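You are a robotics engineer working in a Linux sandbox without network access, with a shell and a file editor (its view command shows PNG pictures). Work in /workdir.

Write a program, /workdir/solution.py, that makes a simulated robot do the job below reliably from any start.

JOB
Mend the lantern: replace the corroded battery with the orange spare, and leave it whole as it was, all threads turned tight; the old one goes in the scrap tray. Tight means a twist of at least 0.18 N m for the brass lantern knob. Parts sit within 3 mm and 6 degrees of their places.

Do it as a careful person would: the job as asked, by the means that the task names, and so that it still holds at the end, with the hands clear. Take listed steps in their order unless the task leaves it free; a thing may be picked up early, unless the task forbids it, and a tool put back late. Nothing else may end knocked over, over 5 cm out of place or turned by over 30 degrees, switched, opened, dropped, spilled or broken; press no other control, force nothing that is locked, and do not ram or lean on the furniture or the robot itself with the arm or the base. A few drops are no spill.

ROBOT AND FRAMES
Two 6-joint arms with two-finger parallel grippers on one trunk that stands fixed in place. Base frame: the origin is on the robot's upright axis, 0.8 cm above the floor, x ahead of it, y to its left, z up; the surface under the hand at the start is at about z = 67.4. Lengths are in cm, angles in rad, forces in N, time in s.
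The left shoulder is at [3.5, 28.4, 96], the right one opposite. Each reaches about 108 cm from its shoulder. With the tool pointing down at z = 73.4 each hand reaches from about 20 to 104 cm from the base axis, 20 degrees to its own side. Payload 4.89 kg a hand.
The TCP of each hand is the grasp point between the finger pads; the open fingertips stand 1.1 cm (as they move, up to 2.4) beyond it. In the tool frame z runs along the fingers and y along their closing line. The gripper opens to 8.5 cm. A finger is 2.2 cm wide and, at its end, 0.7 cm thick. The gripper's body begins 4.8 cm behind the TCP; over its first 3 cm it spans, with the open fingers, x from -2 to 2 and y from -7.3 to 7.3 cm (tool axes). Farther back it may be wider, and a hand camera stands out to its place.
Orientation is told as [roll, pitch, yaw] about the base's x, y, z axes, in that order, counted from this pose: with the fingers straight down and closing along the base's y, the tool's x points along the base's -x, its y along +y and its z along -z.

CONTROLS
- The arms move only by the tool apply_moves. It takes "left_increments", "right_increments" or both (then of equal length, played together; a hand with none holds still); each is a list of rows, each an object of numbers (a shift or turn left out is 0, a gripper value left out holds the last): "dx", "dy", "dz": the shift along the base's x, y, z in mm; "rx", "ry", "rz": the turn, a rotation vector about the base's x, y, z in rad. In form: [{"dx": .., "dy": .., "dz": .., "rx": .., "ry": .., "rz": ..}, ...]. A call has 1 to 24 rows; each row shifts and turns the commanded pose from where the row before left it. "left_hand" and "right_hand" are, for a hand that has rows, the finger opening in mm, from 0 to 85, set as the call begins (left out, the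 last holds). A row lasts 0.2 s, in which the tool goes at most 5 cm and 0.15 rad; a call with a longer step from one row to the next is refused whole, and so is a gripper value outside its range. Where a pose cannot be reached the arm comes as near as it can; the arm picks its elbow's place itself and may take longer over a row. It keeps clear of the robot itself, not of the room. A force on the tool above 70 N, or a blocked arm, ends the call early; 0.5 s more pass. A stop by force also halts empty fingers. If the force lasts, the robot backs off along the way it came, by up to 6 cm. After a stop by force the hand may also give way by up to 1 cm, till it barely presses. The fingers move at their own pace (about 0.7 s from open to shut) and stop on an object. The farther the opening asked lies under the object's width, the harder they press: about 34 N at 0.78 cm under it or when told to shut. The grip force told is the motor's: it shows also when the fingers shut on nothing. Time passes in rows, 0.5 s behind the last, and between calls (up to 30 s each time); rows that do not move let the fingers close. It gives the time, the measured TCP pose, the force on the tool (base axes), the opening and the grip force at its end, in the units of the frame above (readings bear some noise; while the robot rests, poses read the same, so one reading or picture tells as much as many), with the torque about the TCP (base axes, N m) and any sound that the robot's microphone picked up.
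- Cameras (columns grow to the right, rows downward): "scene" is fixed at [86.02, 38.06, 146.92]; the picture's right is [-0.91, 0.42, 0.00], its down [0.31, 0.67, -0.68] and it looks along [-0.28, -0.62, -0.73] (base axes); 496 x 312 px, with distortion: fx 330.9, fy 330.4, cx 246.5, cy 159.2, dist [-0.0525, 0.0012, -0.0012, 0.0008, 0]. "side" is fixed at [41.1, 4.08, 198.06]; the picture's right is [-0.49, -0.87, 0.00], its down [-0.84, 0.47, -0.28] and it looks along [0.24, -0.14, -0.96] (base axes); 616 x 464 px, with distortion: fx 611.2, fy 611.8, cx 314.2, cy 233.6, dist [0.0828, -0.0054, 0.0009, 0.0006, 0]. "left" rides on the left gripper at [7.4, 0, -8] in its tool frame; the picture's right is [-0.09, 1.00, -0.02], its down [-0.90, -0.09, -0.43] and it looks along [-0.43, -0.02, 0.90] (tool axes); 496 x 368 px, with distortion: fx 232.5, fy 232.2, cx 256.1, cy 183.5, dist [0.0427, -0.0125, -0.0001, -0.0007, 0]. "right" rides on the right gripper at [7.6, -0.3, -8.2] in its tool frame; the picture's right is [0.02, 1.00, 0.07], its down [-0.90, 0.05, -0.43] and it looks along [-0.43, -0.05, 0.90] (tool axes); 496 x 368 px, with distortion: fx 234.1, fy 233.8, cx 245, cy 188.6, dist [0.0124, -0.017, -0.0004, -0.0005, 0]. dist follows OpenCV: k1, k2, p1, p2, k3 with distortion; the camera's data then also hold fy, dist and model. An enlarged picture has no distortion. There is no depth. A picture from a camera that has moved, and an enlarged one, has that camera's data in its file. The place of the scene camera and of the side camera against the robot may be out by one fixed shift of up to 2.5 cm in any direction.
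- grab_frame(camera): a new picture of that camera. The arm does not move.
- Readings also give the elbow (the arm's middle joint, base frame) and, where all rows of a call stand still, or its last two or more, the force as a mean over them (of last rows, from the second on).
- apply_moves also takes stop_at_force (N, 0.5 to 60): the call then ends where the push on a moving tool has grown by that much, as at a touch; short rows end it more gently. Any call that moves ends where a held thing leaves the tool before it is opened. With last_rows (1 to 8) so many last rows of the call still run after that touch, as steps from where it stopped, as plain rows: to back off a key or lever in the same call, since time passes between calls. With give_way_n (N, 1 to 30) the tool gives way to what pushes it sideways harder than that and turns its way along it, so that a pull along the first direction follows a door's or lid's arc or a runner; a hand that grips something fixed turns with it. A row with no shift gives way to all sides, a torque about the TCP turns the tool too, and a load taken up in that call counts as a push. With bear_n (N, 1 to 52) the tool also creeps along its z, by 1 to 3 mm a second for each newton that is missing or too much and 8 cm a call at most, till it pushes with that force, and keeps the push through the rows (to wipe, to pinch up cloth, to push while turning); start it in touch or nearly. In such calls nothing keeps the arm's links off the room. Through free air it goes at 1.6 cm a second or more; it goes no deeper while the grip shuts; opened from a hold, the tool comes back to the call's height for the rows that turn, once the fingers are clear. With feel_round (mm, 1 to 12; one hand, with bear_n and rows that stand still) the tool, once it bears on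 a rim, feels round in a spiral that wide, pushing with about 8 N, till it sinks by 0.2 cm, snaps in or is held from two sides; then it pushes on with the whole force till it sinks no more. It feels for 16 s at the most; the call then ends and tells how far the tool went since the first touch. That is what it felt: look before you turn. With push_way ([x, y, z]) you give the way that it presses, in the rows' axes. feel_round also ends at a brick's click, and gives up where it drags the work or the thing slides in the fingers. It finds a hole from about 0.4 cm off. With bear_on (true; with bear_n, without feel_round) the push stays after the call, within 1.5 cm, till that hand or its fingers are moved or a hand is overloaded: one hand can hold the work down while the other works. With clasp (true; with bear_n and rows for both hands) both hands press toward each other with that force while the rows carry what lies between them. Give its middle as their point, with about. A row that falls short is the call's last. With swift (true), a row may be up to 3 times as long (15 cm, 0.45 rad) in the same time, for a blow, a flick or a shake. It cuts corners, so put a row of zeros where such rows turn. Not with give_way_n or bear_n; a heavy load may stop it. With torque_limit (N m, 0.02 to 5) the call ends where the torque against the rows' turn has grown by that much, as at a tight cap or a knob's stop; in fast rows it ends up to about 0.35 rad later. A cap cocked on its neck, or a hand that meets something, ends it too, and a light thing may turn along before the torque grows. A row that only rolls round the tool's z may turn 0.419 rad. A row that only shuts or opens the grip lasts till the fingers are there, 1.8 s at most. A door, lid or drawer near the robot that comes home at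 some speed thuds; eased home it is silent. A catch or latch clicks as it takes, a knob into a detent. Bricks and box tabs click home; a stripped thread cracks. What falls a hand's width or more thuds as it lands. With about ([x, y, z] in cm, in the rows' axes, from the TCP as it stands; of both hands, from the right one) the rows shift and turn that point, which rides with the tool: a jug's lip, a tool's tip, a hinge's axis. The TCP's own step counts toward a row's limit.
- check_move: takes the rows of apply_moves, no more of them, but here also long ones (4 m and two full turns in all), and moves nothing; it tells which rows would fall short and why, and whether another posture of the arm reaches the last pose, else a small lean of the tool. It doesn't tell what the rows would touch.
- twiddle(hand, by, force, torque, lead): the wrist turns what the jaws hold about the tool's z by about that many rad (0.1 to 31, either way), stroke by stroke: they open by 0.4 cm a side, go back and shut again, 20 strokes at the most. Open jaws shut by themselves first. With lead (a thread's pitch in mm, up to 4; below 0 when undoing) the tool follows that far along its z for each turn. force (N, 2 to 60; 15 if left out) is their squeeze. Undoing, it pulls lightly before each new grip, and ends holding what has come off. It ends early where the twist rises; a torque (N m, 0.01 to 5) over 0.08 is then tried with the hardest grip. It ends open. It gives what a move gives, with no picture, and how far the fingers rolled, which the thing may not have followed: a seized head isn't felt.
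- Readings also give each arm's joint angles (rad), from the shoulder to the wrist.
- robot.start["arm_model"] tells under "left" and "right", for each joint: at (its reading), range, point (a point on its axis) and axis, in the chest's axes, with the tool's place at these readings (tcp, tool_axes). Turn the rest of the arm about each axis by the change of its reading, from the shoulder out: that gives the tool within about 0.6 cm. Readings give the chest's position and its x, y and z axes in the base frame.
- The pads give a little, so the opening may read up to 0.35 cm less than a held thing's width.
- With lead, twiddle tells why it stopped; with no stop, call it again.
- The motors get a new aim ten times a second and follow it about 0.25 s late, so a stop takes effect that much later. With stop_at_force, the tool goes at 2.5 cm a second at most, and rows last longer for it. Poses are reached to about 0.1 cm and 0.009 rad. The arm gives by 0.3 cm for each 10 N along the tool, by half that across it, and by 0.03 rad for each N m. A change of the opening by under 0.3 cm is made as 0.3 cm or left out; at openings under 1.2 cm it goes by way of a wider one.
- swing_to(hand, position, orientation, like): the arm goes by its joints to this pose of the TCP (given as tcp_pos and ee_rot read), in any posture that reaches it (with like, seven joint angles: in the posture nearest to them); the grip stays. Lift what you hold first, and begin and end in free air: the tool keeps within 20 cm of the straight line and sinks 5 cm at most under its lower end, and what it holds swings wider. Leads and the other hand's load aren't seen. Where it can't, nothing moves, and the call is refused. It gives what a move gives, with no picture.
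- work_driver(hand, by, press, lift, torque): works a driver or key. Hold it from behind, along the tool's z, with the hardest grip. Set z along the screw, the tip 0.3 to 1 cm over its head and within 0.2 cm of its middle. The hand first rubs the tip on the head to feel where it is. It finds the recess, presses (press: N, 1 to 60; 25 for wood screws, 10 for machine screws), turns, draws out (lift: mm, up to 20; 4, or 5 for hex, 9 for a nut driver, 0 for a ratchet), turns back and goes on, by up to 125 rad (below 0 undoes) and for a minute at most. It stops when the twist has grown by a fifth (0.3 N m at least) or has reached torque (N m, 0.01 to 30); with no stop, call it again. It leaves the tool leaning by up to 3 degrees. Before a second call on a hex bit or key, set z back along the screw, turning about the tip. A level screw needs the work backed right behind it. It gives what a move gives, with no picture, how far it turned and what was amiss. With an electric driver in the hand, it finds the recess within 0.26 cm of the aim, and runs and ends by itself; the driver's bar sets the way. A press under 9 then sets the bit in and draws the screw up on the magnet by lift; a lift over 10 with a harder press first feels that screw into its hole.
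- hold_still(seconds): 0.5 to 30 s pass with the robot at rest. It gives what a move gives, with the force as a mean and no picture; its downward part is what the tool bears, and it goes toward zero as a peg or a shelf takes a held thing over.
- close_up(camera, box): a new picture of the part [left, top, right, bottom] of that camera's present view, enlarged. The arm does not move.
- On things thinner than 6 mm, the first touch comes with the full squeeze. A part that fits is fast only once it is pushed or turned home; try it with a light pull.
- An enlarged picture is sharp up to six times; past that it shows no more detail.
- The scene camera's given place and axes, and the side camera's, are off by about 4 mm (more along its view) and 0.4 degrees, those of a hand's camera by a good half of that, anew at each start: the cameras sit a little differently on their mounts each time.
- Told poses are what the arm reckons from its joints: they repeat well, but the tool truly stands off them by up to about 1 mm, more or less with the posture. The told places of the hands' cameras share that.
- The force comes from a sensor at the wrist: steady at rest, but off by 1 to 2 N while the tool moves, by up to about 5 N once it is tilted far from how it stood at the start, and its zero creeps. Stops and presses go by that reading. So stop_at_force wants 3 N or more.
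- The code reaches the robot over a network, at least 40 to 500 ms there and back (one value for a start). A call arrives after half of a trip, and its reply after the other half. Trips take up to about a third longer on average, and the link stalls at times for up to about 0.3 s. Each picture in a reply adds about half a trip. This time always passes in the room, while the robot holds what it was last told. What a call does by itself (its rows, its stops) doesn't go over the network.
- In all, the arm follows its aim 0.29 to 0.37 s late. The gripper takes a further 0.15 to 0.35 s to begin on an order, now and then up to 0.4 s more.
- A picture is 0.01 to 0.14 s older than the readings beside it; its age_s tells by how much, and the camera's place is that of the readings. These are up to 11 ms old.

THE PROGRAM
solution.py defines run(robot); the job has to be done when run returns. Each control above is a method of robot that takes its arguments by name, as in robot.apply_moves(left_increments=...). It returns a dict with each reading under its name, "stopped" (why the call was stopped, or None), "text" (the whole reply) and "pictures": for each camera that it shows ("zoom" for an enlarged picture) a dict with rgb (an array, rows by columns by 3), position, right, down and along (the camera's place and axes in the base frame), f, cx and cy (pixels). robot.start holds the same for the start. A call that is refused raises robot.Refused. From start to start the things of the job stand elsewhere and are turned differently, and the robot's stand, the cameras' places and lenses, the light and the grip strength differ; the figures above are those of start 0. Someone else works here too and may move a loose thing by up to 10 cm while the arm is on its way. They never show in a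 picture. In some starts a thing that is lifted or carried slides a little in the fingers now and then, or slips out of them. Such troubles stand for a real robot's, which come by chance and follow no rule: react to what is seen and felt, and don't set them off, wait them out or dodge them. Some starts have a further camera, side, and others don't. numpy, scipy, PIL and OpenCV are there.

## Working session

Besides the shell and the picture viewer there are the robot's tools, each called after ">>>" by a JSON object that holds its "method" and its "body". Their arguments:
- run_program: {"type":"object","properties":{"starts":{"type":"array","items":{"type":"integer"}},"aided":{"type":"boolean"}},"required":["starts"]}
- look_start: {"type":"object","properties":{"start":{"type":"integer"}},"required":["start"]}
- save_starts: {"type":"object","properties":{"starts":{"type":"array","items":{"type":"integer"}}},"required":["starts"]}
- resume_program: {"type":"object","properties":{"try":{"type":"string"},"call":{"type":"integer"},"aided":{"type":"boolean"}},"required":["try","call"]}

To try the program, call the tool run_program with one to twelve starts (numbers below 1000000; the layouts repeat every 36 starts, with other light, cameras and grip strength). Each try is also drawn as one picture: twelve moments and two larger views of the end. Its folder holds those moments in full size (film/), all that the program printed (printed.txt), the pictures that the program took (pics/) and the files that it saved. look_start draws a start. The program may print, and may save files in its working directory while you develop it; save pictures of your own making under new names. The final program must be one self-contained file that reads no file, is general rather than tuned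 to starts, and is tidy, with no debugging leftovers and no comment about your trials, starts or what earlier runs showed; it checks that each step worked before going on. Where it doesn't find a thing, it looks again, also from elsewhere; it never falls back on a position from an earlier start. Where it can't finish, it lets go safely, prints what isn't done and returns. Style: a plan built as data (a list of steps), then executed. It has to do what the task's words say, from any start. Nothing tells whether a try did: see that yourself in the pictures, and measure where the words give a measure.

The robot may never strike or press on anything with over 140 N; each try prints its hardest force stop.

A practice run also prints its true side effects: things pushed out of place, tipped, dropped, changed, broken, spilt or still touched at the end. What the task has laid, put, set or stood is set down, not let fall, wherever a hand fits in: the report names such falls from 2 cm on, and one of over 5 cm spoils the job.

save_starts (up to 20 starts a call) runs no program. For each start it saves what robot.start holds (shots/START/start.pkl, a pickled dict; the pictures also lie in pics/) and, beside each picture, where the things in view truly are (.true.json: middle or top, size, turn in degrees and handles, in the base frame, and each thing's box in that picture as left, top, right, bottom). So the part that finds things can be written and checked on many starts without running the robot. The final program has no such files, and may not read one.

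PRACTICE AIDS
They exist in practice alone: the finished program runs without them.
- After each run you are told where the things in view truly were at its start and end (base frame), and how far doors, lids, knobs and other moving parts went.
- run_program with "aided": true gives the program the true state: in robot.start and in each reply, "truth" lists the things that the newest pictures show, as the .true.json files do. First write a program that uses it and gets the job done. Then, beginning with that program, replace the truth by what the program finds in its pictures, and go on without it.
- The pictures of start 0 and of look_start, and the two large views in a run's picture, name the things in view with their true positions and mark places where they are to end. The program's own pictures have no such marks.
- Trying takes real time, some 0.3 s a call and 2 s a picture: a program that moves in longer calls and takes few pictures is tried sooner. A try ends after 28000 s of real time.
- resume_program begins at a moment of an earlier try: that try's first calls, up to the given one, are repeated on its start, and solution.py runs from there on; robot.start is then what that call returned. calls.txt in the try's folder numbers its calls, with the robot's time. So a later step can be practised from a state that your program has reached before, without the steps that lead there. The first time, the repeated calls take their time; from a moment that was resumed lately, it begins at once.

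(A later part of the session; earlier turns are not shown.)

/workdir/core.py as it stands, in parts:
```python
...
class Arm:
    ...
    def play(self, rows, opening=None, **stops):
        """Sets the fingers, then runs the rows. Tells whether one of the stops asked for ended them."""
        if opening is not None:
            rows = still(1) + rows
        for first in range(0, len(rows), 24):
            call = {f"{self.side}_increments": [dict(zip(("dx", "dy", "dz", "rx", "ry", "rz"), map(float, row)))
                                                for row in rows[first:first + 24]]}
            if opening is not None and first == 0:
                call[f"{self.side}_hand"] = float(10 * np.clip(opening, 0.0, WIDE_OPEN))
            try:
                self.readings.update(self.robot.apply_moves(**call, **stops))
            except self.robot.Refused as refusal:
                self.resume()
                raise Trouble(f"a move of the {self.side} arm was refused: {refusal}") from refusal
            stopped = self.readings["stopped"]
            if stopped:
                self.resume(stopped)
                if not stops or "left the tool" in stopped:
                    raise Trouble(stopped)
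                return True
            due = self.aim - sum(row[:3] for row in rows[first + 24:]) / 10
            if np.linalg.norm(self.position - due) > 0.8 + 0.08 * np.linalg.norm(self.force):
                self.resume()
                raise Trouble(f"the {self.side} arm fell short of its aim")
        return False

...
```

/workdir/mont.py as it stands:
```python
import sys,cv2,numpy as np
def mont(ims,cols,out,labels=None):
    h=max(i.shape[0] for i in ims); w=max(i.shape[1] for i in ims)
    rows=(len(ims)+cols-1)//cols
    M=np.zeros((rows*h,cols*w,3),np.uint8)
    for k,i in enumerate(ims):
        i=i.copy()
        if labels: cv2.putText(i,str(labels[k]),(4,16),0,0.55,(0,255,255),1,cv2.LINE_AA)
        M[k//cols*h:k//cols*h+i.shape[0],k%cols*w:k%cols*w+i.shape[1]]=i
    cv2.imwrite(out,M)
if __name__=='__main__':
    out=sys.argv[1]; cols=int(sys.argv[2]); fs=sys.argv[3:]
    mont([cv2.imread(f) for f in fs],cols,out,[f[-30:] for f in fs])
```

View /workdir/runs/013_start1/film.png

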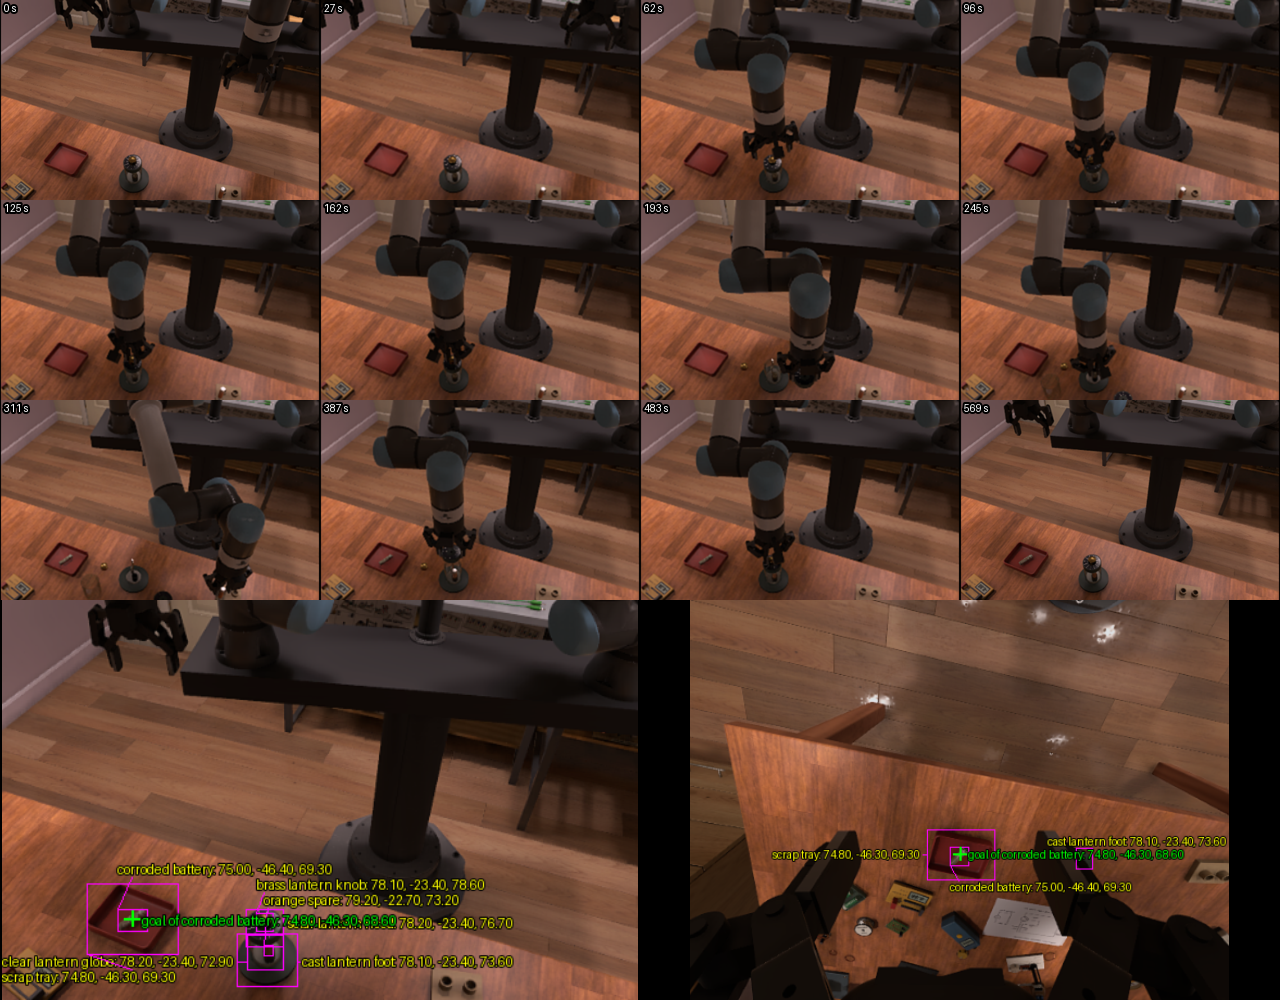

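```bash
cd /workdir && cat data.py && cat gam.py sv.py && ls runs/013_start1 | head -80 && cut -c1-200 runs/013_start1/log.txt | sed -n 1,140p
```

```text
import pickle,glob,types,numpy as np,cv2,time
exec(open('core.py').read()+open('vision.py').read())
from mont import mont
N=dict(foot='cast lantern foot',knob='brass lantern knob',hood='solar lantern hood',globe='clear lantern globe',old='corroded battery',spare='orange spare',tray='scrap tray',holder='spare cell holder')
DIRS=sorted(glob.glob('runs/009_start*')+glob.glob('runs/010_start*'),key=lambda s:int(s.split('start')[1]))
ARMS={}
def load(d,pat):
    out=[]
    for f in sorted(glob.glob(f'{d}/v???_{pat}.pkl')):
        r=pickle.load(open(f,'rb')); a=ARMS.setdefault((d,r['side']),types.SimpleNamespace(mount_error=np.zeros(6),side=r['side']))
        a.position,a.axes,a.opening=r['position'],r['axes'],r['opening']
        v=View(r['pic'],a); v.truth=r['truth']; v.name=f.split('start')[1][:-4]; out.append(v)
    return out
def tbase(v,n):
    t=v.truth[N[n]]; return np.array([t['centre'][0],t['centre'][1],t['foot_top_z'][0]])
def tscale(v):
    s=v.truth[N['foot']]['size']; return np.array([s[0]/9,s[0]/9,s[2]/11])
def bright(v):
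    im=v.picture['rgb'][:,:,::-1].astype(float); im/=np.percentile(im,97); return np.ascontiguousarray((np.clip(im,0,1)**0.7*255).astype(np.uint8))
def draw(v,*bodies,sc=1):
    im=cv2.resize(bright(v),None,fx=sc,fy=sc,interpolation=cv2.INTER_CUBIC if sc>=1 else cv2.INTER_AREA)
    for b,c in zip(bodies,((0,255,0),(255,0,255),(255,255,0))):
        for p in b.trace(v,*b.outline(v))[0]: cv2.circle(im,tuple(int(x) for x in np.rint(((p+.5)*sc-.5)*16)),14,c,-1,cv2.LINE_AA,4)
    return im
def getcal(d):
    c=pickle.load(open(d+'/cal.pk','rb')); ARMS.setdefault((d,c[0]),types.SimpleNamespace(side=c[0])).mount_error=c[1]; return c
import sys,pickle,glob,cv2,numpy as np
from mont import mont
cols=int(sys.argv[1]); sc=float(sys.argv[2]); fs=sys.argv[3:]
def g(im):
    im=im.astype(float); im/=np.percentile(im,97); return (np.clip(im,0,1)**0.7*255).astype(np.uint8)
mont([cv2.resize(g(pickle.load(open(f,'rb'))['pic']['rgb'][:,:,::-1]),None,fx=sc,fy=sc,interpolation=cv2.INTER_AREA if sc<1 else cv2.INTER_CUBIC) for f in fs],cols,'v/a.png',[f.split('start')[1][:-4] for f in fs])
import sys,pickle,glob,cv2
from mont import mont
cols=int(sys.argv[1]); sc=float(sys.argv[2]); fs=sys.argv[3:]
mont([cv2.resize(pickle.load(open(f,'rb'))['pic']['rgb'][:,:,::-1],None,fx=sc,fy=sc,interpolation=cv2.INTER_AREA) for f in fs],cols,'v/a.png',[f.split('start')[1][:-4] for f in fs])
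calls.txt
film
film.png
log.txt
pics
printed.txt
solution.py
v000_survey.pkl
v001_survey.pkl
v002_survey.pkl
v003_survey.pkl
v004_survey.pkl
v005_survey.pkl
v006_survey.pkl
v007_survey.pkl
v008_find_foot.pkl
v009_measure_lantern.pkl
v010_measure_lantern.pkl
v011_measure_lantern.pkl
v012_measure_lantern.pkl
v013_confirm-spa.pkl
v014_confirm-spa.pkl
v015_find_foot.pkl
v016_find_foot.pkl
v017_find_foot.pkl
v018_find_foot.pkl
v019_find_foot.pkl
v020_sight_tray.pkl
v021_sight_tray.pkl
v022_confirm-spa.pkl
v023_confirm-spa.pkl
v024_search-spa.pkl
v025_confirm-spa.pkl
v026_confirm-spa.pkl
v027_confirm-spa.pkl
v028_confirm-spa.pkl
v029_find_foot.pkl
v030_find_foot.pkl
v031_confirm-glo.pkl
v032_confirm-glo.pkl
v033_find_foot.pkl
v034_find_foot.pkl
v035_confirm-hoo.pkl
v036_confirm-hoo.pkl
v037_find_foot.pkl
v038_find_foot.pkl
v039_confirm-kno.pkl
v040_confirm-kno.pkl
v041_find_foot.pkl
v042_find_foot.pkl
v043_inspect.pkl
> survey
 . 1 4.7 l [62.06, 61.9, 110.06] [-0.248, 0.0] F [0.3, 0.4, 0.8] T -0.05 w 8.53
 . 2 8.7 r [62.01, -2.19, 110.05] [-0.244, -0.002] F [0.6, -0.3, -0.2] T -0.02 w 8.53
 . 4 12.1 r [62.05, -19.98, 110.01] [-0.246, 0.0] F [0.8, 0.4, 0.2] T -0.02 w 8.53
 . 6 14.6 r [62.0, -38.02, 110.03] [-0.246, 0.0] F [0.4, 0.5, 0.8] T -0.02 w 8.53
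 . 8 17.1 r [62.0, -55.97, 110.03] [-0.246, 0.0] F [0.5, -0.4, 0.0] T 0.0 w 8.53
 . 10 18.9 l [62.07, 61.91, 110.04] [-0.248, 0.0] F [0.2, 0.7, 0.6] T -0.07 w 8.53
 . 12 22.3 l [62.07, 44.05, 110.05] [-0.248, 0.002] F [0.3, 0.3, 0.5] T -0.06 w 8.53
 . 14 24.8 l [62.1, 25.99, 109.98] [-0.248, 0.002] F [0.2, 0.7, 0.6] T -0.05 w 8.53
 . 16 27.3 l [62.04, 7.96, 109.94] [-0.248, 0.0] F [0.3, 0.7, 0.7] T -0.07 w 8.53
 likely (0.50,B[ 78.5  -23.25  68.1 ])
 < find_tray (v0,v1,v2,v3) = ([ 74.75 -46.25  68.1 ],0.00)
 . 18 44.1 l [48.11, 48.07, 100.11] [-0.001, 0.004] F [-0.5, 0.0, 0.4] T -0.01 w 8.53
> measure_lantern
 > find_foot 0.07
  . 19 50.0 r [78.5, -23.26, 82.64] [0.005, 0.071] F [0.2, -0.3, -0.2] T -0.01 w 8.53
  < best_near v8 1.50 = (0.41,B[ 78.04 -23.17  68.1 ])
 < find_foot = v8
 . 21 52.6 r [73.04, -23.59, 89.14] [0.005, 0.071] F [0.7, 0.1, 0.2] T 0.0 w 8.53
 . 23 55.5 r [77.4, -17.24, 86.04] [-0.001, 1.679] F [0.5, -0.5, -0.3] T -0.01 w 8.53
 . 25 59.4 r [78.05, -23.24, 85.12] [0.002, -1.831] F [0.2, 0.7, 0.4] T -0.02 w 8.53
 . 27 61.8 r [78.03, -23.22, 82.7] [0.0, -2.709] F [0.7, 0.1, 0.2] T 0.0 w 8.53
 < best_near v8 0.10 = (0.62,B[ 78.23 -23.29  68.45])
 < best_near v9 0.10 = (0.61,B[ 78.23 -23.29  68.45])
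 < best_near v10 0.10 = (0.56,B[ 78.23 -23.29  68.45])
 < best_near v11 0.10 = (0.59,B[ 78.23 -23.29  68.45])
 < best_near v12 0.10 = (0.57,B[ 78.23 -23.29  68.45])
 . 29 66.7 r [78.15, -23.29, 81.39] [0.0, -2.705] F [0.5, -0.1, 0.5] T -0.01 w 3.4
 . 30 69.7 r [78.22, -23.28, 80.01] [0.0, -2.705] F [0.4, 0.0, 1.5] T 0.0 w 3.4 stopped in row 11 (right hand): the force on the tool changed by as much as was asked; the commanded pose now 
LANTERN B[ 78.23 -23.29  68.29] [1.024 1.024 0.971] [-0.242  0.038 -0.003 -0.001  0.006 -0.01 ] table 68.10
> find_spare
 likely (0.22,B[80.78  2.81 69.45])
 > confirm spare (B[80.78  2.81 68.29],B[80.78  2.81 69.45])
  . 31 80.9 r [80.74, 2.82, 83.06] [0.002, -0.314] F [0.4, -0.3, 0.7] T 0.0 w 8.53
  . 33 83.4 r [80.74, 2.82, 83.06] [0.002, 1.089] F [0.3, -0.1, 0.3] T -0.01 w 8.53
  < best_near v13 1.50 = (0.35,B[81.13  2.71 68.29])
  < best_near v14 1.50 = (0.39,B[80.88  3.2  68.29])
  < best_near v13 1.50 = (0.36,B[80.69  2.86 69.45])
  < best_near v14 1.50 = (0.38,B[80.69  2.81 69.45])
 < confirm = True
 < free_spot = [ 76.   -13.    68.29]
> unscrew knob
 > find_foot -2.71
  . 35 89.3 r [78.23, -23.32, 83.11] [0.003, -2.711] F [0.3, 0.0, 0.3] T 0.0 w 8.53
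  < best_near v15 1.50 = (0.46,B[ 78.23 -23.29  68.29])
 < find_foot = v15
 . 37 92.2 r [78.23, -23.3, 82.6] [0.004, -2.705] F [-0.2, -0.4, 0.7] T 0.01 w 3.27
 . 38 94.1 r [78.2, -23.3, 80.57] [0.004, -2.705] F [0.2, 0.2, 0.4] T 0.01 w 3.27
 . 39 95.7 r [78.19, -23.3, 80.58] [0.004, -2.705] F [0.1, 0.0, 0.5] T 0.01 w 3.27
 . 40 100.7 r [78.19, -23.29, 80.68] [0.004, 2.854] F [-6.3, 0.9, 23.1] T -0.03 w 2.2
 . 41 102.3 r [78.19, -23.29, 80.68] [0.004, 2.854] F [0.4, 0.2, -4.6] T 0.0 w 2.2
 . 42 103.4 r [78.19, -23.29, 80.68] [0.004, 2.854] F [-0.6, -0.1, 0.6] T 0.0 w 2.2
 . 43 108.2 r [78.2, -23.36, 80.66] [0.0, -2.706] F [0.5, 0.7, -0.3] T 0.0 w 3.2
 . 44 113.0 r [78.15, -23.28, 80.76] [0.0, 2.852] F [-2.6, 0.1, 8.9] T -0.02 w 2.15
 . 45 114.5 r [78.15, -23.28, 80.76] [0.0, 2.852] F [0.4, 0.3, -4.4] T -0.01 w 2.15
 . 46 115.7 r [78.16, -23.28, 80.76] [0.0, 2.852] F [-0.7, 0.2, 0.7] T -0.01 w 2.15
 . 47 120.3 r [78.16, -23.31, 80.77] [-0.002, -2.707] F [0.2, 0.1, 0.3] T 0.01 w 3.25
 . 48 125.3 r [78.18, -23.28, 80.87] [-0.002, 2.852] F [-1.9, -0.6, 8.3] T -0.03 w 2.2
 . 49 126.8 r [78.18, -23.28, 80.87] [-0.002, 2.856] F [0.9, 0.0, -5.0] T -0.02 w 2.2
 . 50 128.0 r [78.18, -23.28, 80.87] [-0.002, 2.856] F [-0.1, -0.3, -1.1] T -0.03 w 2.2
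 . 51 132.6 r [78.17, -23.3, 80.87] [0.0, -2.707] F [1.0, -0.3, 0.6] T -0.01 w 3.2
 . 52 137.6 r [78.17, -23.3, 80.94] [0.0, 2.848] F [-2.0, -0.4, 8.4] T -0.02 w 2.15
 . 53 139.1 r [78.17, -23.3, 80.95] [0.0, 2.848] F [0.8, -0.1, -5.2] T 0.01 w 2.15
 . 54 140.3 r [78.18, -23.3, 80.95] [0.0, 2.85] F [-0.4, -0.2, -1.1] T 0.02 w 2.15
 . 55 144.9 r [78.18, -23.29, 80.91] [0.0, -2.703] F [0.5, 0.3, 0.4] T 0.0 w 3.15
 . 56 149.7 r [78.16, -23.31, 81.01] [0.0, 2.848] F [-2.9, 1.9, 8.3] T -0.03 w 2.2
 . 57 151.2 r [78.16, -23.31, 81.02] [0.0, 2.848] F [0.5, 0.7, -5.1] T -0.01 w 2.2
 . 58 152.4 r [78.16, -23.3, 81.02] [0.0, 2.848] F [-0.6, 0.3, -1.0] T -0.02 w 2.2
 . 59 157.0 r [78.24, -23.31, 81.0] [-0.002, -2.703] F [0.3, 0.6, 0.4] T 0.0 w 3.15
 . 60 162.0 r [78.25, -23.29, 81.01] [0.0, 2.848] F [0.4, -0.3, 6.2] T -0.01 w 2.2
 . 61 163.5 r [78.21, -23.33, 81.19] [0.0, 2.848] F [0.1, 0.1, -0.5] T -0.01 w 2.2
 . 62 165.1 r [78.24, -23.31, 81.56] [0.0, 2.848] F [0.7, 0.2, -0.5] T -0.03 w 2.2
 > note_held knob B[ 78.22 -23.32  78.79]
 HOLD B[-0.01  0.    2.77][ 0.  0. -1.] -0.0
> put_aside knob
 > take knob
 > set_down
  < free_spot False = [ 75.5  -33.5   68.29]
  > lower [ 75.49 -33.51  71.06] 0.49 -0.00
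   . 63 168.7 r [75.46, -33.57, 83.43] [0.002, 0.487] F [0.9, 0.2, 0.5] T 0.0 w 2.2
   . 64 170.7 r [75.49, -33.57, 74.05] [0.002, 0.49] F [0.6, -0.3, 0.1] T 0.0 w 2.2
   . 65 172.7 r [75.48, -33.58, 72.01] [0.002, 0.49] F [0.7, 0.0, 0.0] T 0.0 w 2.2
   . 66 175.4 r [75.46, -33.53, 71.01] [0.002, 0.49] F [0.4, 0.4, 1.3] T 0.01 w 2.2 stopped in row 9 (right hand): the force on the tool changed by as much as was asked; the commanded pose now l
  < lower = -0.05
  . 67 178.4 r [75.44, -33.55, 83.12] [0.002, 0.49] F [0.6, 0.3, 0.2] T 0.0 w 3.6
> put_aside hood
 > take hood
  > seen_seated hood
   > find_foot 0.07
    . 68 181.3 r [78.22, -23.26, 83.16] [0.002, 0.068] F [0.4, -0.4, 1.0] T 0.0 w 8.47
    < best_near v16 1.50 = (0.46,B[ 78.3  -23.32  68.29])
   < find_foot = v16
   < best_near v16 0.25 = (0.52,B[ 78.28 -23.34  75.67])
  < seen_seated = True
  < grip_stance hood = ([ 78.28 -23.34  78.43],0.07,0.00)
  > grasp hood [ 78.28 -23.34  78.43] 0.07 0.00
   . 70 183.6 r [78.24, -23.38, 83.15] [0.002, 0.073] F [0.3, -0.4, 0.8] T 0.0 w 8.47
   . 71 185.6 r [78.21, -23.36, 80.61] [0.004, 0.073] F [0.4, 0.0, 0.9] T 0.0 w 7.2
   . 72 187.5 r [78.24, -23.37, 78.44] [0.002, 0.073] F [0.1, 0.0, 0.9] T 0.0 w 7.2
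   . 73 189.9 r [78.25, -23.37, 78.46] [0.004, 0.073] F [0.3, 0.0, 0.9] T 0.0 w 5.25
   > note_held hood B[ 78.28 -23.34  75.67]
   HOLD B[-0.04  0.    2.79][ 0.  0. -1.] -0.0
 > set_down
  < free_spot False = [ 84.5  -13.5   68.29]
  > lower [ 84.46 -13.51  71.08] 0.19 -0.00
   . 74 193.1 r [84.39, -13.46, 83.55] [0.002, 0.183] F [0.4, -0.5, 0.0] T 0.0 w 5.25
   . 75 195.1 r [84.39, -13.5, 74.04] [0.002, 0.183] F [0.1, -0.4, 0.4] T 0.01 w 5.25
   . 76 197.0 r [84.42, -13.48, 72.07] [0.002, 0.183] F [0.5, 0.4, 0.5] T 0.01 w 5.25
   . 77 199.9 r [84.47, -13.47, 71.08] [0.002, 0.183] F [0.5, -0.5, 1.1] T 0.01 w 5.25 stopped in row 10 (right hand): the force on the tool changed by as much as was asked; the commanded pose now 
  < lower = 0.00
  . 78 202.9 r [84.45, -13.48, 83.16] [0.002, 0.183] F [0.3, -0.2, 0.0] T -0.01 w 6.65
> put_aside globe
 > take globe
  > seen_seated globe
   > find_foot 0.07
    . 79 206.3 r [78.22, -23.36, 83.12] [-0.002, 0.075] F [0.6, 0.0, 0.9] T -0.01 w 8.53
    < best_near v17 1.50 = (0.56,B[ 78.28 -23.34  68.29])
   < find_foot = v17
   < best_near v17 0.25 = (0.24,B[ 78.26 -23.4   69.65])
  < seen_seated = True
  < grip_stance globe = ([ 78.26 -23.33  75.89],0.07,0.00)
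  > grasp globe [ 78.26 -23.33  75.89] 0.07 0.00
   . 81 208.5 r [78.22, -23.36, 83.12] [-0.002, 0.075] F [0.5, 0.1, 0.6] T -0.01 w 8.53
   . 82 211.6 r [78.22, -23.34, 79.21] [-0.002, 0.075] F [0.5, 0.1, 0.8] T 0.01 w 6.92
   . 83 213.9 r [78.22, -23.35, 75.9] [-0.002, 0.075] F [0.7, 0.1, 1.5] T 0.0 w 6.92
   . 84 216.3 r [78.23, -23.35, 75.92] [-0.002, 0.075] F [0.4, 0.1, 1.4] T 0.0 w 5.12
   > note_held globe B[ 78.26 -23.33  69.65]
   HOLD B[-0.02  0.    6.27][ 0.  0. -1.] -0.0
 > set_down
  < free_spot False = [ 84.5  -34.5   68.29]
  > lower [ 84.48 -34.5   74.56] -0.08 -0.00
   . 85 220.7 r [84.47, -34.53, 87.01] [-0.002, -0.073] F [-0.2, 0.9, 0.1] T 0.0 w 5.12
   . 86 222.7 r [84.43, -34.51, 77.59] [-0.002, -0.072] F [0.6, -0.2, 0.8] T 0.0 w 5.12
   . 87 224.7 r [84.45, -34.52, 75.58] [-0.002, -0.072] F [-0.1, 0.4, 0.2] T 0.01 w 5.12
   . 88 227.4 r [84.48, -34.47, 74.59] [-0.002, -0.072] F [0.4, 0.2, 1.4] T -0.01 w 5.12 stopped in row 9 (right hand): the force on the tool changed by as much as was asked; the commanded pose now l
  < lower = 0.03
  . 89 230.0 r [84.44, -34.47, 83.1] [-0.002, -0.072] F [0.3, -0.4, 0.0] T 0.0 w 6.47
> scrap old battery
 > take old battery
  > seen_seated old battery
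```

```bash
cd /workdir && cut -c1-170 runs/013_start1/log.txt | sed -n '140,$p' | sed 's/^ *//' | sed 's/stopped: /S:/' 
```

```text
> seen_seated old battery
> find_foot 0.07
. 90 232.8 r [78.24, -23.34, 83.11] [0.0, 0.068] F [0.3, -0.2, 0.4] T 0.0 w 8.47
< best_near v18 1.50 = (0.58,B[ 78.26 -23.33  68.29])
< find_foot = v18
< best_near v18 0.25 = (0.30,B[ 79.32 -22.61  70.81])
> find_foot -2.57
. 92 236.2 r [78.26, -23.33, 83.11] [0.0, -2.573] F [0.3, 0.2, 0.2] T 0.0 w 8.47
< best_near v19 1.50 = (0.59,B[ 78.21 -23.32  68.29])
< find_foot = v19
< best_near v19 0.25 = (0.42,B[ 79.32 -22.65  70.81])
< best_near v19 0.25 = (0.31,B[ 79.32 -22.64  70.81])
< seen_seated = True
< grip_stance old battery = ([ 79.32 -22.64  75.74],-2.57,0.00)
> grasp old battery [ 79.32 -22.64  75.74] -2.57 0.00
. 94 238.5 r [79.34, -22.66, 83.12] [-0.002, -2.574] F [0.3, -0.2, 0.4] T -0.01 w 8.47
. 95 241.1 r [79.34, -22.65, 78.82] [-0.002, -2.574] F [0.2, 0.0, 1.2] T 0.02 w 2.25
. 96 243.5 r [79.34, -22.68, 75.75] [-0.002, -2.574] F [1.0, 0.2, 1.0] T 0.02 w 2.25
. 97 245.2 r [79.34, -22.68, 75.76] [-0.002, -2.574] F [1.0, 0.2, 0.9] T 0.02 w 1.27
> note_held old battery B[ 79.32 -22.64  70.81]
HOLD B[ 0.01 -0.    4.95][ 0.  0. -1.] -0.0
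< tray_stance = ([ 72.84 -46.55  72.38],-2.99,-0.85)
> sight_tray
. 98 251.0 r [65.07, -43.72, 94.04] [0.004, -0.991] F [0.8, -0.1, 0.5] T 0.0 w 1.27
. 99 253.2 r [65.07, -43.71, 94.09] [0.0, 1.307] F [0.3, 0.2, 0.5] T 0.01 w 1.27
< find_tray (v20) = ([ 75.   -46.25  68.1 ],0.00)
< sight_tray = False
< tray_stance = ([ 73.48 -45.05  72.38],2.47,-0.85)
< tray_stance = ([ 73.48 -45.05  72.38],2.47,-0.85)
> lower [ 73.48 -45.05  72.38] 2.47 -0.85
. 101 258.2 r [73.46, -45.02, 85.73] [0.855, 2.477] F [0.9, -0.3, 0.6] T -0.03 w 1.27
. 102 260.4 r [73.49, -45.05, 75.4] [0.855, 2.475] F [0.9, -0.6, 0.8] T 0.01 w 1.27
. 103 262.3 r [73.5, -45.05, 73.37] [0.855, 2.475] F [1.3, -1.0, 0.6] T 0.01 w 1.27
. 104 265.1 r [73.47, -45.08, 72.34] [0.853, 2.475] F [0.9, -0.4, 1.1] T 0.03 w 1.27 stopped in row 10 (right hand): the force on the tool changed by as much as was ask
< lower = -0.04
. 105 267.9 r [73.47, -45.07, 83.12] [0.853, 2.475] F [0.2, -1.1, 0.4] T 0.08 w 3.05
> sight_tray
. 106 272.9 r [65.32, -43.76, 94.13] [0.0, 1.313] F [0.7, 0.3, 0.3] T 0.0 w 8.53
< find_tray (v21) = ([ 75.   -46.25  68.1 ],7.38)
< sight_tray = True
> refit spare
> take spare
< grip_stance spare = ([80.7   2.82 74.38],0.39,0.00)
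> confirm spare (B[80.7   2.82 69.45]) 0.39
. 108 279.9 r [80.64, 2.87, 83.1] [0.0, -0.641] F [0.5, 0.2, 0.9] T 0.0 w 8.53
. 109 281.0 r [80.65, 2.86, 83.08] [0.0, -1.016] F [0.7, -0.1, 0.6] T 0.0 w 8.53
. 111 283.6 r [80.65, 2.88, 83.09] [0.0, 0.389] F [0.8, 0.3, 1.1] T 0.01 w 8.53
< best_near v22 1.50 = (0.16,B[80.8   2.58 69.45])
< best_near v23 1.50 = (0.23,B[80.65  2.82 69.45])
< confirm = False
> search spare
. 113 286.6 r [80.67, 2.88, 90.08] [0.0, 0.386] F [0.2, -0.3, 0.3] T 0.01 w 8.53
likely (0.24,B[86.37  3.08 68.93][-1.    0.08  0.  ])
> confirm spare (B[86.32  2.73 68.93][-0.97  0.23  0.  ],B[86.34  2.84 68.93][-0.98  0.18  0.  ],B[86.36  2.96 68.93][-0.99  0.13  0.  ],B[86.37  3.08 68.93][-1.    0.
. 115 294.0 r [83.99, 3.3, 83.04] [0.0, -0.325] F [-0.2, 0.1, -0.1] T 0.01 w 8.53
. 117 296.5 r [83.91, 3.28, 83.08] [0.0, 1.08] F [0.3, -0.1, 0.7] T 0.0 w 8.53
< best_near v25 1.50 = (0.14,B[85.58  1.26 68.93][-0.97  0.23  0.  ])
< best_near v26 1.50 = (0.14,B[85.24  3.09 68.93][-0.97  0.23  0.  ])
< best_near v25 1.50 = (0.13,B[85.61  1.42 68.93][-0.98  0.18  0.  ])
< best_near v26 1.50 = (0.12,B[85.26  3.29 68.93][-0.98  0.18  0.  ])
< best_near v25 1.50 = (0.13,B[85.58  1.49 68.93][-0.99  0.13  0.  ])
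< best_near v26 1.50 = (0.13,B[85.1   3.05 68.93][-0.99  0.13  0.  ])
< best_near v25 1.50 = (0.12,B[85.96  1.61 68.93][-1.    0.08  0.  ])
< best_near v26 1.50 = (0.10,B[85.78  4.57 68.93][-1.    0.08  0.  ])
< best_near v25 1.50 = (0.16,B[85.87  1.78 68.93][-1.    0.03  0.  ])
< best_near v26 1.50 = (0.10,B[85.79  4.6  68.93][-1.    0.03  0.  ])
< best_near v25 1.50 = (0.14,B[85.88  1.94 68.93][-1.   -0.02  0.  ])
< best_near v26 1.50 = (0.11,B[85.75  4.77 68.93][-1.   -0.02  0.  ])
< best_near v25 1.50 = (0.13,B[85.92  2.2  68.93][-1.   -0.07  0.  ])
< best_near v26 1.50 = (0.08,B[85.29  4.8  68.93][-1.   -0.07  0.  ])
< best_near v25 1.50 = (0.17,B[85.61  1.23 70.1 ][-0.97  0.23  0.  ])
< best_near v26 1.50 = (0.14,B[85.16  2.73 70.1 ][-0.97  0.23  0.  ])
< best_near v25 1.50 = (0.20,B[85.64  1.44 70.1 ][-0.98  0.18  0.  ])
< best_near v26 1.50 = (0.15,B[85.18  2.97 70.1 ][-0.98  0.18  0.  ])
< best_near v25 1.50 = (0.23,B[85.66  1.55 70.1 ][-0.99  0.13  0.  ])
< best_near v26 1.50 = (0.13,B[85.15  3.18 70.1 ][-0.99  0.13  0.  ])
< best_near v25 1.50 = (0.18,B[85.67  1.76 70.1 ][-1.    0.08  0.  ])
< best_near v26 1.50 = (0.10,B[85.08  2.95 70.1 ][-1.    0.08  0.  ])
< best_near v25 1.50 = (0.16,B[85.72  1.97 70.1 ][-1.    0.03  0.  ])
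< best_near v26 1.50 = (0.10,B[85.64  4.24 70.1 ][-1.    0.03  0.  ])
< best_near v25 1.50 = (0.16,B[85.59  2.18 70.1 ][-1.   -0.02  0.  ])
< best_near v26 1.50 = (0.11,B[85.64  4.31 70.1 ][-1.   -0.02  0.  ])
< best_near v25 1.50 = (0.13,B[85.63  2.34 70.1 ][-1.   -0.07  0.  ])
< best_near v26 1.50 = (0.09,B[85.64  4.78 70.1 ][-1.   -0.07  0.  ])
< confirm = False
likely (0.18,B[81.    2.82 68.29])
> confirm spare (B[81.    2.82 68.29],B[81.    2.82 69.45])
. 119 301.0 r [80.94, 2.9, 83.15] [-0.001, -0.314] F [0.1, -0.3, 1.1] T 0.0 w 8.53
. 121 303.6 r [80.96, 2.9, 83.03] [-0.002, 1.087] F [0.9, 0.4, 0.6] T 0.01 w 8.53
< best_near v27 1.50 = (0.32,B[81.1   2.68 68.29])
< best_near v28 1.50 = (0.42,B[80.9   3.21 68.29])
< best_near v27 1.50 = (0.36,B[80.72  2.82 69.45])
< best_near v28 1.50 = (0.39,B[80.67  2.78 69.45])
< confirm = True
< grip_stance spare = ([80.7   2.83 74.38],0.39,0.00)
> grasp spare [80.7   2.83 74.38] 0.39 0.00
. 123 306.5 r [80.62, 2.84, 83.08] [-0.002, 0.384] F [0.3, -0.2, 0.5] T 0.01 w 8.53
. 124 308.8 r [80.6, 2.84, 77.45] [-0.001, 0.387] F [0.7, 0.0, 0.6] T 0.01 w 3.12
. 125 311.2 r [80.63, 2.87, 74.41] [-0.001, 0.387] F [0.7, 0.0, 1.0] T 0.03 w 3.12
. 126 312.4 r [80.7, 2.86, 74.33] [-0.001, 0.387] F [0.5, -0.1, 0.5] T 0.02 w 3.12
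. 127 314.2 r [80.7, 2.87, 74.34] [-0.001, 0.387] F [0.7, 0.0, 0.8] T 0.02 w 1.27
> note_held spare B[80.7   2.83 69.45]
HOLD B[ 0.02 -0.    4.89][ 0.  0. -1.] -0.0
> find_foot -2.57
. 128 319.9 r [78.23, -23.35, 85.56] [0.0, -1.436] F [0.3, -0.1, 0.4] T 0.0 w 1.27
. 129 321.5 r [78.23, -23.34, 85.54] [0.0, -2.567] F [0.7, 0.5, 0.2] T 0.0 w 1.27
< best_near v29 1.50 = (0.58,B[ 78.26 -23.39  68.29])
< find_foot = v29
< best_near v29 0.25 = (0.52,B[ 79.35 -22.68  70.81])
. 131 323.8 r [79.36, -22.69, 85.55] [0.0, -2.576] F [0.7, -0.4, 0.4] T 0.0 w 1.27
. 132 325.5 r [79.31, -22.68, 78.16] [0.0, -2.576] F [-0.2, -0.2, 0.8] T 0.02 w 1.27
> sink 75.70
. 133 329.1 r [79.26, -22.7, 75.73] [0.0, -2.576] F [0.0, 0.1, 1.7] T 0.01 w 1.27 stopped in row 14 (right hand): the force on the tool changed by as much as was asked;
< sink = True
. 134 331.7 r [79.29, -22.69, 83.11] [0.0, -2.576] F [0.1, 0.2, 0.5] T 0.0 w 2.25
> seen_seated spare
> find_foot -2.58
. 135 334.1 r [78.29, -23.38, 83.16] [0.0, -2.578] F [0.9, 0.3, 0.8] T 0.01 w 8.53
< best_near v30 1.50 = (0.57,B[ 78.22 -23.35  68.29])
< find_foot = v30
< best_near v30 0.25 = (0.35,B[ 79.34 -22.67  70.81])
< best_near v30 0.25 = (0.26,B[ 79.55 -22.54  70.81])
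< seen_seated = True
> refit globe
> take globe
< grip_stance globe = ([ 84.51 -34.49  74.53],-0.08,0.00)
> confirm globe (B[ 84.51 -34.49  68.29]) -0.08
. 137 339.2 r [84.46, -34.55, 83.15] [0.002, 1.33] F [0.3, 0.3, -0.1] T 0.02 w 8.53
. 139 341.7 r [84.45, -34.55, 83.15] [0.0, -0.071] F [0.3, -0.1, 0.6] T 0.0 w 8.53
< best_near v31 1.50 = (0.31,B[ 84.51 -34.54  68.29])
< best_near v32 1.50 = (0.29,B[ 84.51 -34.54  68.29])
< confirm = True
< grip_stance globe = ([ 84.5  -34.53  74.53],-0.08,0.00)
> grasp globe [ 84.5  -34.53  74.53] -0.08 0.00
. 141 344.3 r [84.45, -34.55, 83.14] [0.0, -0.071] F [0.3, 0.2, 0.6] T 0.0 w 8.53
. 142 346.4 r [84.5, -34.52, 77.83] [0.002, -0.071] F [0.7, 0.1, 0.5] T 0.02 w 6.92
. 143 348.8 r [84.52, -34.54, 74.57] [0.0, -0.071] F [-0.3, 0.2, 0.0] T 0.01 w 6.92
. 144 351.2 r [84.51, -34.54, 74.6] [0.0, -0.071] F [-0.2, 0.5, 0.2] T 0.01 w 5.12
> note_held globe B[ 84.5  -34.53  68.29]
HOLD B[0.02 0.   6.31][ 0.  0. -1.] -0.0
> find_foot 0.07
. 145 355.7 r [78.3, -23.33, 87.1] [0.004, 0.077] F [0.0, -0.3, 0.2] T 0.0 w 5.12
< best_near v33 1.50 = (0.56,B[ 78.35 -23.33  68.29])
< find_foot = v33
. 147 358.0 r [78.31, -23.35, 87.09] [0.004, 0.077] F [0.2, -0.3, 0.2] T 0.0 w 5.12
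. 148 359.9 r [78.36, -23.34, 77.68] [0.002, 0.077] F [0.7, 0.1, 0.7] T 0.01 w 5.12
> sink 75.96
. 149 363.0 r [78.37, -23.33, 75.88] [0.002, 0.077] F [0.6, 0.3, 1.0] T 0.02 w 5.12 stopped in row 11 (right hand): the force on the tool changed by as much as was aske
< sink = True
. 150 365.4 r [78.31, -23.33, 83.13] [0.002, 0.077] F [0.4, 0.0, 0.4] T 0.01 w 6.08
> seen_seated globe
> find_foot 0.07
. 151 367.5 r [78.31, -23.34, 83.13] [0.002, 0.077] F [0.6, 0.1, 0.6] T 0.0 w 8.47
< best_near v34 1.50 = (0.54,B[ 78.32 -23.33  68.29])
< find_foot = v34
< best_near v34 0.25 = (0.26,B[ 78.36 -23.41  69.65])
< seen_seated = True
> refit hood
> take hood
< grip_stance hood = ([ 84.51 -13.47  71.05],0.19,0.00)
> confirm hood (B[ 84.51 -13.47  68.29]) 0.19
. 153 371.0 r [84.5, -13.45, 83.11] [0.005, 1.597] F [0.5, -0.4, 0.5] T 0.01 w 8.47
. 155 373.5 r [84.49, -13.44, 83.1] [0.005, 0.189] F [0.7, 0.0, 0.4] T -0.01 w 8.47
< best_near v35 1.50 = (0.51,B[ 84.47 -13.47  68.29])
< best_near v36 1.50 = (0.48,B[ 84.51 -13.47  68.29])
< confirm = True
< grip_stance hood = ([ 84.49 -13.48  71.05],0.19,0.00)
> grasp hood [ 84.49 -13.48  71.05] 0.19 0.00
. 157 376.2 r [84.49, -13.44, 83.11] [0.005, 0.194] F [0.7, 0.2, 0.3] T 0.0 w 8.47
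. 158 378.7 r [84.51, -13.49, 73.21] [0.005, 0.194] F [-0.1, 0.3, 0.9] T 0.01 w 7.2
. 159 380.7 r [84.5, -13.48, 71.02] [0.005, 0.194] F [0.4, -0.1, 0.4] T 0.02 w 7.2
. 160 383.0 r [84.51, -13.48, 71.06] [0.005, 0.194] F [-0.1, 0.1, 1.1] T 0.02 w 5.25
> note_held hood B[ 84.49 -13.48  68.29]
HOLD B[0.   0.   2.77][ 0.  0. -1.] -0.0
> find_foot 0.07
. 161 387.4 r [78.31, -23.39, 83.44] [0.0, 0.075] F [0.6, 0.4, -0.2] T 0.01 w 5.25
< best_near v37 1.50 = (0.50,B[ 78.29 -23.34  68.29])
< find_foot = v37
. 163 389.7 r [78.31, -23.37, 83.43] [0.0, 0.075] F [0.7, 0.5, -0.2] T 0.01 w 5.25
. 164 390.9 r [78.34, -23.36, 82.67] [0.0, 0.075] F [0.2, 0.3, 0.6] T 0.01 w 5.25
. 165 392.0 r [78.34, -23.36, 82.67] [0.0, 0.075] F [0.3, 0.4, 0.5] T 0.01 w 5.25
. 166 393.2 r [78.23, -23.38, 82.65] [0.0, 0.075] F [0.1, 0.3, 0.5] T 0.02 w 5.25
. 167 394.4 r [78.31, -23.27, 82.63] [0.0, 0.075] F [0.8, 0.1, -0.2] T 0.01 w 5.25
. 168 395.5 r [78.3, -23.28, 82.63] [0.0, 0.075] F [0.7, 0.2, -0.1] T 0.0 w 5.25
> sink 78.44
. 169 400.4 r [78.29, -23.36, 78.44] [0.002, 0.075] F [0.8, 0.2, 0.9] T 0.03 w 5.25 stopped in row 20 (right hand): the force on the tool changed by as much as was aske
< sink = True
. 170 402.6 r [78.3, -23.34, 83.1] [0.0, 0.075] F [0.4, 0.0, 0.7] T 0.0 w 6.25
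> seen_seated hood
> find_foot 0.07
. 171 404.7 r [78.3, -23.34, 83.08] [0.002, 0.075] F [0.5, 0.0, 0.6] T 0.0 w 8.53
< best_near v38 1.50 = (0.46,B[ 78.29 -23.34  68.29])
< find_foot = v38
< best_near v38 0.25 = (0.50,B[ 78.29 -23.35  75.67])
< seen_seated = True
> refit knob
> take knob
< grip_stance knob = ([ 75.47 -33.53  71.21],0.49,0.00)
> confirm knob (B[ 75.47 -33.53  68.29]) 0.49
. 173 408.0 r [75.39, -33.55, 83.1] [0.002, -0.91] F [0.0, 0.2, 0.6] T 0.01 w 8.53
. 175 410.5 r [75.41, -33.54, 83.11] [0.002, 0.492] F [0.7, 0.1, -0.3] T 0.0 w 8.53
< best_near v39 1.50 = (0.53,B[ 75.5  -33.56  68.29])
< best_near v40 1.50 = (0.52,B[ 75.5  -33.53  68.29])
< confirm = True
< grip_stance knob = ([ 75.51 -33.53  71.21],0.49,0.00)
> grasp knob [ 75.51 -33.53  71.21] 0.49 0.00
. 177 413.0 r [75.41, -33.54, 83.11] [0.002, 0.492] F [0.5, 0.1, 0.0] T 0.0 w 8.53
. 178 416.0 r [75.45, -33.57, 73.21] [0.002, 0.492] F [0.0, 0.5, 0.2] T 0.01 w 4.08
. 179 417.9 r [75.48, -33.58, 71.21] [0.002, 0.492] F [0.6, 0.3, 0.4] T 0.01 w 4.08
. 180 419.1 r [75.45, -33.48, 71.23] [0.002, 0.492] F [0.6, -0.4, 0.1] T 0.01 w 4.08
. 181 420.3 r [75.48, -33.59, 71.21] [0.002, 0.492] F [0.5, 0.0, 0.2] T 0.0 w 4.08
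. 182 421.4 r [75.55, -33.47, 71.12] [0.002, 0.492] F [1.1, 0.4, 0.1] T 0.01 w 4.08
. 183 422.6 r [75.56, -33.56, 71.23] [0.002, 0.492] F [0.9, 0.4, 0.1] T 0.0 w 4.08
. 184 425.0 r [75.57, -33.55, 71.23] [0.002, 0.492] F [1.0, 0.4, 0.1] T 0.0 w 2.2
> note_held knob B[ 75.51 -33.53  68.29]
HOLD B[0.04 0.   2.94][ 0.  0. -1.] -0.0
> find_foot 2.85
. 185 430.4 r [78.32, -23.31, 83.65] [0.0, 2.855] F [0.7, 0.4, -0.4] T -0.01 w 2.2
< best_near v41 1.50 = (0.49,B[ 78.29 -23.35  68.29])
< find_foot = v41
. 187 432.6 r [78.32, -23.31, 83.64] [0.0, 2.854] F [0.8, 0.1, -0.2] T -0.01 w 2.2
. 188 433.8 r [78.33, -23.32, 82.89] [0.0, 2.854] F [0.8, 0.2, -0.1] T 0.0 w 2.2
. 189 435.0 r [78.26, -23.34, 82.81] [0.0, 2.854] F [0.9, -0.2, 0.0] T 0.01 w 2.2
> sink 81.18
. 190 437.7 r [78.18, -23.34, 81.23] [0.0, 2.854] F [-0.1, -0.3, 2.0] T 0.02 w 2.2 stopped in row 9 (right hand): the force on the tool changed by as much as was asked;
< sink = True
. 191 439.5 r [78.29, -23.31, 83.11] [0.002, 2.854] F [0.3, 0.3, 0.4] T 0.01 w 3.2
> seen_seated knob
> find_foot 2.85
. 192 441.9 r [78.28, -23.31, 83.1] [0.0, 2.854] F [0.7, 0.0, 0.3] T 0.0 w 8.53
< best_near v42 1.50 = (0.48,B[ 78.3  -23.4   68.29])
< find_foot = v42
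< best_near v42 0.25 = (0.50,B[ 78.28 -23.38  78.24])
< seen_seated = True
> screw_down knob
. 194 444.1 r [78.28, -23.31, 83.1] [0.0, 2.854] F [0.7, 0.3, 0.3] T 0.0 w 8.53
. 195 446.8 r [78.25, -23.32, 81.07] [0.0, 2.854] F [0.5, 0.5, 0.7] T 0.01 w 3.2
. 196 448.0 r [78.29, -23.43, 81.06] [0.0, 2.854] F [0.6, 0.3, 0.5] T 0.01 w 3.2
. 197 449.8 r [78.3, -23.39, 81.07] [0.0, 2.854] F [-2.2, 0.1, 10.6] T 0.02 w 2.2
. 198 455.4 r [78.29, -23.35, 81.0] [0.001, -2.707] F [-1.3, 2.3, 8.3] T 0.04 w 2.2
. 199 456.5 r [78.29, -23.35, 81.01] [0.001, -2.707] F [0.7, 2.6, 0.6] T 0.03 w 2.2
. 200 461.1 r [78.3, -23.37, 81.01] [0.0, 2.859] F [0.8, 0.3, -0.1] T -0.01 w 3.2
. 201 463.1 r [78.31, -23.37, 81.02] [0.0, 2.856] F [-2.0, -0.3, 9.7] T 0.0 w 2.2
. 202 469.8 r [78.3, -23.34, 80.96] [0.003, -2.706] F [2.2, 3.4, 7.3] T 0.02 w 2.2
. 203 471.0 r [78.28, -23.37, 80.97] [0.005, -2.706] F [3.5, 2.6, -0.1] T 0.02 w 2.2
. 204 475.6 r [78.29, -23.39, 80.99] [0.0, 2.855] F [0.7, 0.0, 0.5] T -0.01 w 3.15
. 205 477.6 r [78.29, -23.39, 81.0] [0.0, 2.853] F [-2.3, -0.3, 10.4] T 0.01 w 2.15
. 206 483.1 r [78.3, -23.35, 80.91] [0.002, -2.705] F [-1.0, 2.0, 8.8] T 0.01 w 2.15
. 207 484.3 r [78.29, -23.36, 80.91] [0.004, -2.705] F [1.1, 2.6, 0.7] T 0.01 w 2.15
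. 208 488.9 r [78.29, -23.42, 80.89] [-0.002, 2.857] F [0.8, 0.2, 0.4] T 0.0 w 3.15
. 209 490.7 r [78.29, -23.4, 80.89] [-0.002, 2.855] F [-2.2, -0.1, 10.3] T 0.0 w 2.2
. 210 497.5 r [78.28, -23.39, 80.81] [-0.002, -2.704] F [-1.5, -0.6, 8.1] T 0.01 w 2.2
. 211 498.7 r [78.28, -23.39, 80.81] [0.0, -2.707] F [0.7, -0.2, 0.3] T 0.01 w 2.2
. 212 503.3 r [78.27, -23.44, 80.79] [0.0, 2.852] F [0.1, 0.6, 0.1] T -0.01 w 3.2
. 213 505.2 r [78.28, -23.4, 80.81] [0.002, 2.848] F [-2.6, 0.7, 11.1] T 0.01 w 2.15
. 214 512.0 r [78.29, -23.38, 80.72] [0.004, -2.705] F [-1.5, -0.2, 8.4] T 0.02 w 2.15
. 215 513.2 r [78.29, -23.38, 80.72] [0.004, -2.705] F [0.6, 0.4, 0.6] T 0.0 w 2.15
. 216 518.0 r [78.28, -23.37, 80.71] [0.002, 2.852] F [0.3, 0.1, 0.1] T 0.0 w 3.15
. 217 519.9 r [78.27, -23.38, 80.71] [0.002, 2.852] F [-2.4, -0.7, 9.9] T -0.01 w 2.2
. 218 526.7 r [78.3, -23.36, 80.63] [0.001, -2.707] F [-1.8, -0.1, 8.3] T 0.02 w 2.2
. 219 527.8 r [78.3, -23.36, 80.63] [0.001, -2.707] F [0.5, 0.2, 0.6] T 0.01 w 2.2
. 220 532.6 r [78.28, -23.41, 80.61] [0.0, 2.856] F [0.7, 0.1, 0.0] T -0.01 w 3.15
. 221 534.8 r [78.29, -23.37, 80.63] [0.0, 2.852] F [-1.7, 0.5, 10.7] T -0.01 w 2.2
. 222 538.1 r [78.31, -23.37, 80.6] [0.0, 0.789] F [0.6, 0.3, 0.7] T -0.1 w 2.2 stopped in row 10 (right hand): the torque grew by the amount asked; the commanded pose i
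. 223 539.3 r [78.3, -23.37, 80.6] [0.0, 0.789] F [0.8, -0.1, -0.3] T -0.07 w 2.2
. 224 542.3 r [78.31, -23.36, 80.61] [-0.002, 2.853] F [0.3, -0.3, 0.5] T -0.01 w 3.2
> tighten [ 78.28 -23.38  80.6 ]
. 225 543.7 r [78.31, -23.37, 80.61] [-0.002, 2.853] F [0.4, -0.3, 0.5] T 0.0 w 3.2
. 226 545.1 r [78.31, -23.36, 80.61] [-0.002, 2.853] F [0.6, -0.2, 0.5] T -0.01 w 3.2
. 227 546.4 r [78.31, -23.36, 80.61] [-0.002, 2.853] F [0.4, -0.2, 0.4] T 0.0 w 3.2
. 228 549.6 r [78.31, -23.36, 80.61] [0.0, 2.853] F [-6.3, -1.7, 24.4] T -0.01 w 2.2
. 229 552.0 r [78.31, -23.35, 80.6] [0.01, 2.73] F [-8.0, -1.2, 37.5] T 0.11 w 2.15
. 230 553.9 r [78.31, -23.35, 80.59] [0.012, 2.606] F [-5.5, -0.6, 38.6] T 0.22 w 2.15
. 231 555.9 r [78.3, -23.35, 80.59] [0.014, 2.475] F [-2.6, 0.3, 36.3] T 0.34 w 2.15
. 232 558.2 r [78.1, -23.42, 80.57] [0.01, 2.466] F [3.2, 1.1, 0.7] T 0.1 w 2.15
< tighten = True
. 233 560.4 r [78.07, -23.43, 83.1] [0.004, 2.466] F [1.0, 0.2, 0.0] T -0.01 w 3.55
> inspect
. 234 564.0 r [74.28, -23.66, 83.14] [0.0, 0.07] F [0.7, 0.1, 0.5] T 0.0 w 8.53
< best_near v43 1.00 = (0.52,B[ 78.2  -23.46  68.29])
< best_near v43 0.15 = (0.52,B[ 78.13 -23.38  68.29])
. 236 566.2 r [74.27, -23.66, 83.13] [0.0, 0.075] F [0.8, 0.1, 0.8] T -0.01 w 8.53
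. 237 569.2 r [47.96, -47.95, 100.1] [-0.003, 0.0] F [0.4, 0.6, 0.4] T 0.0 w 8.53
```

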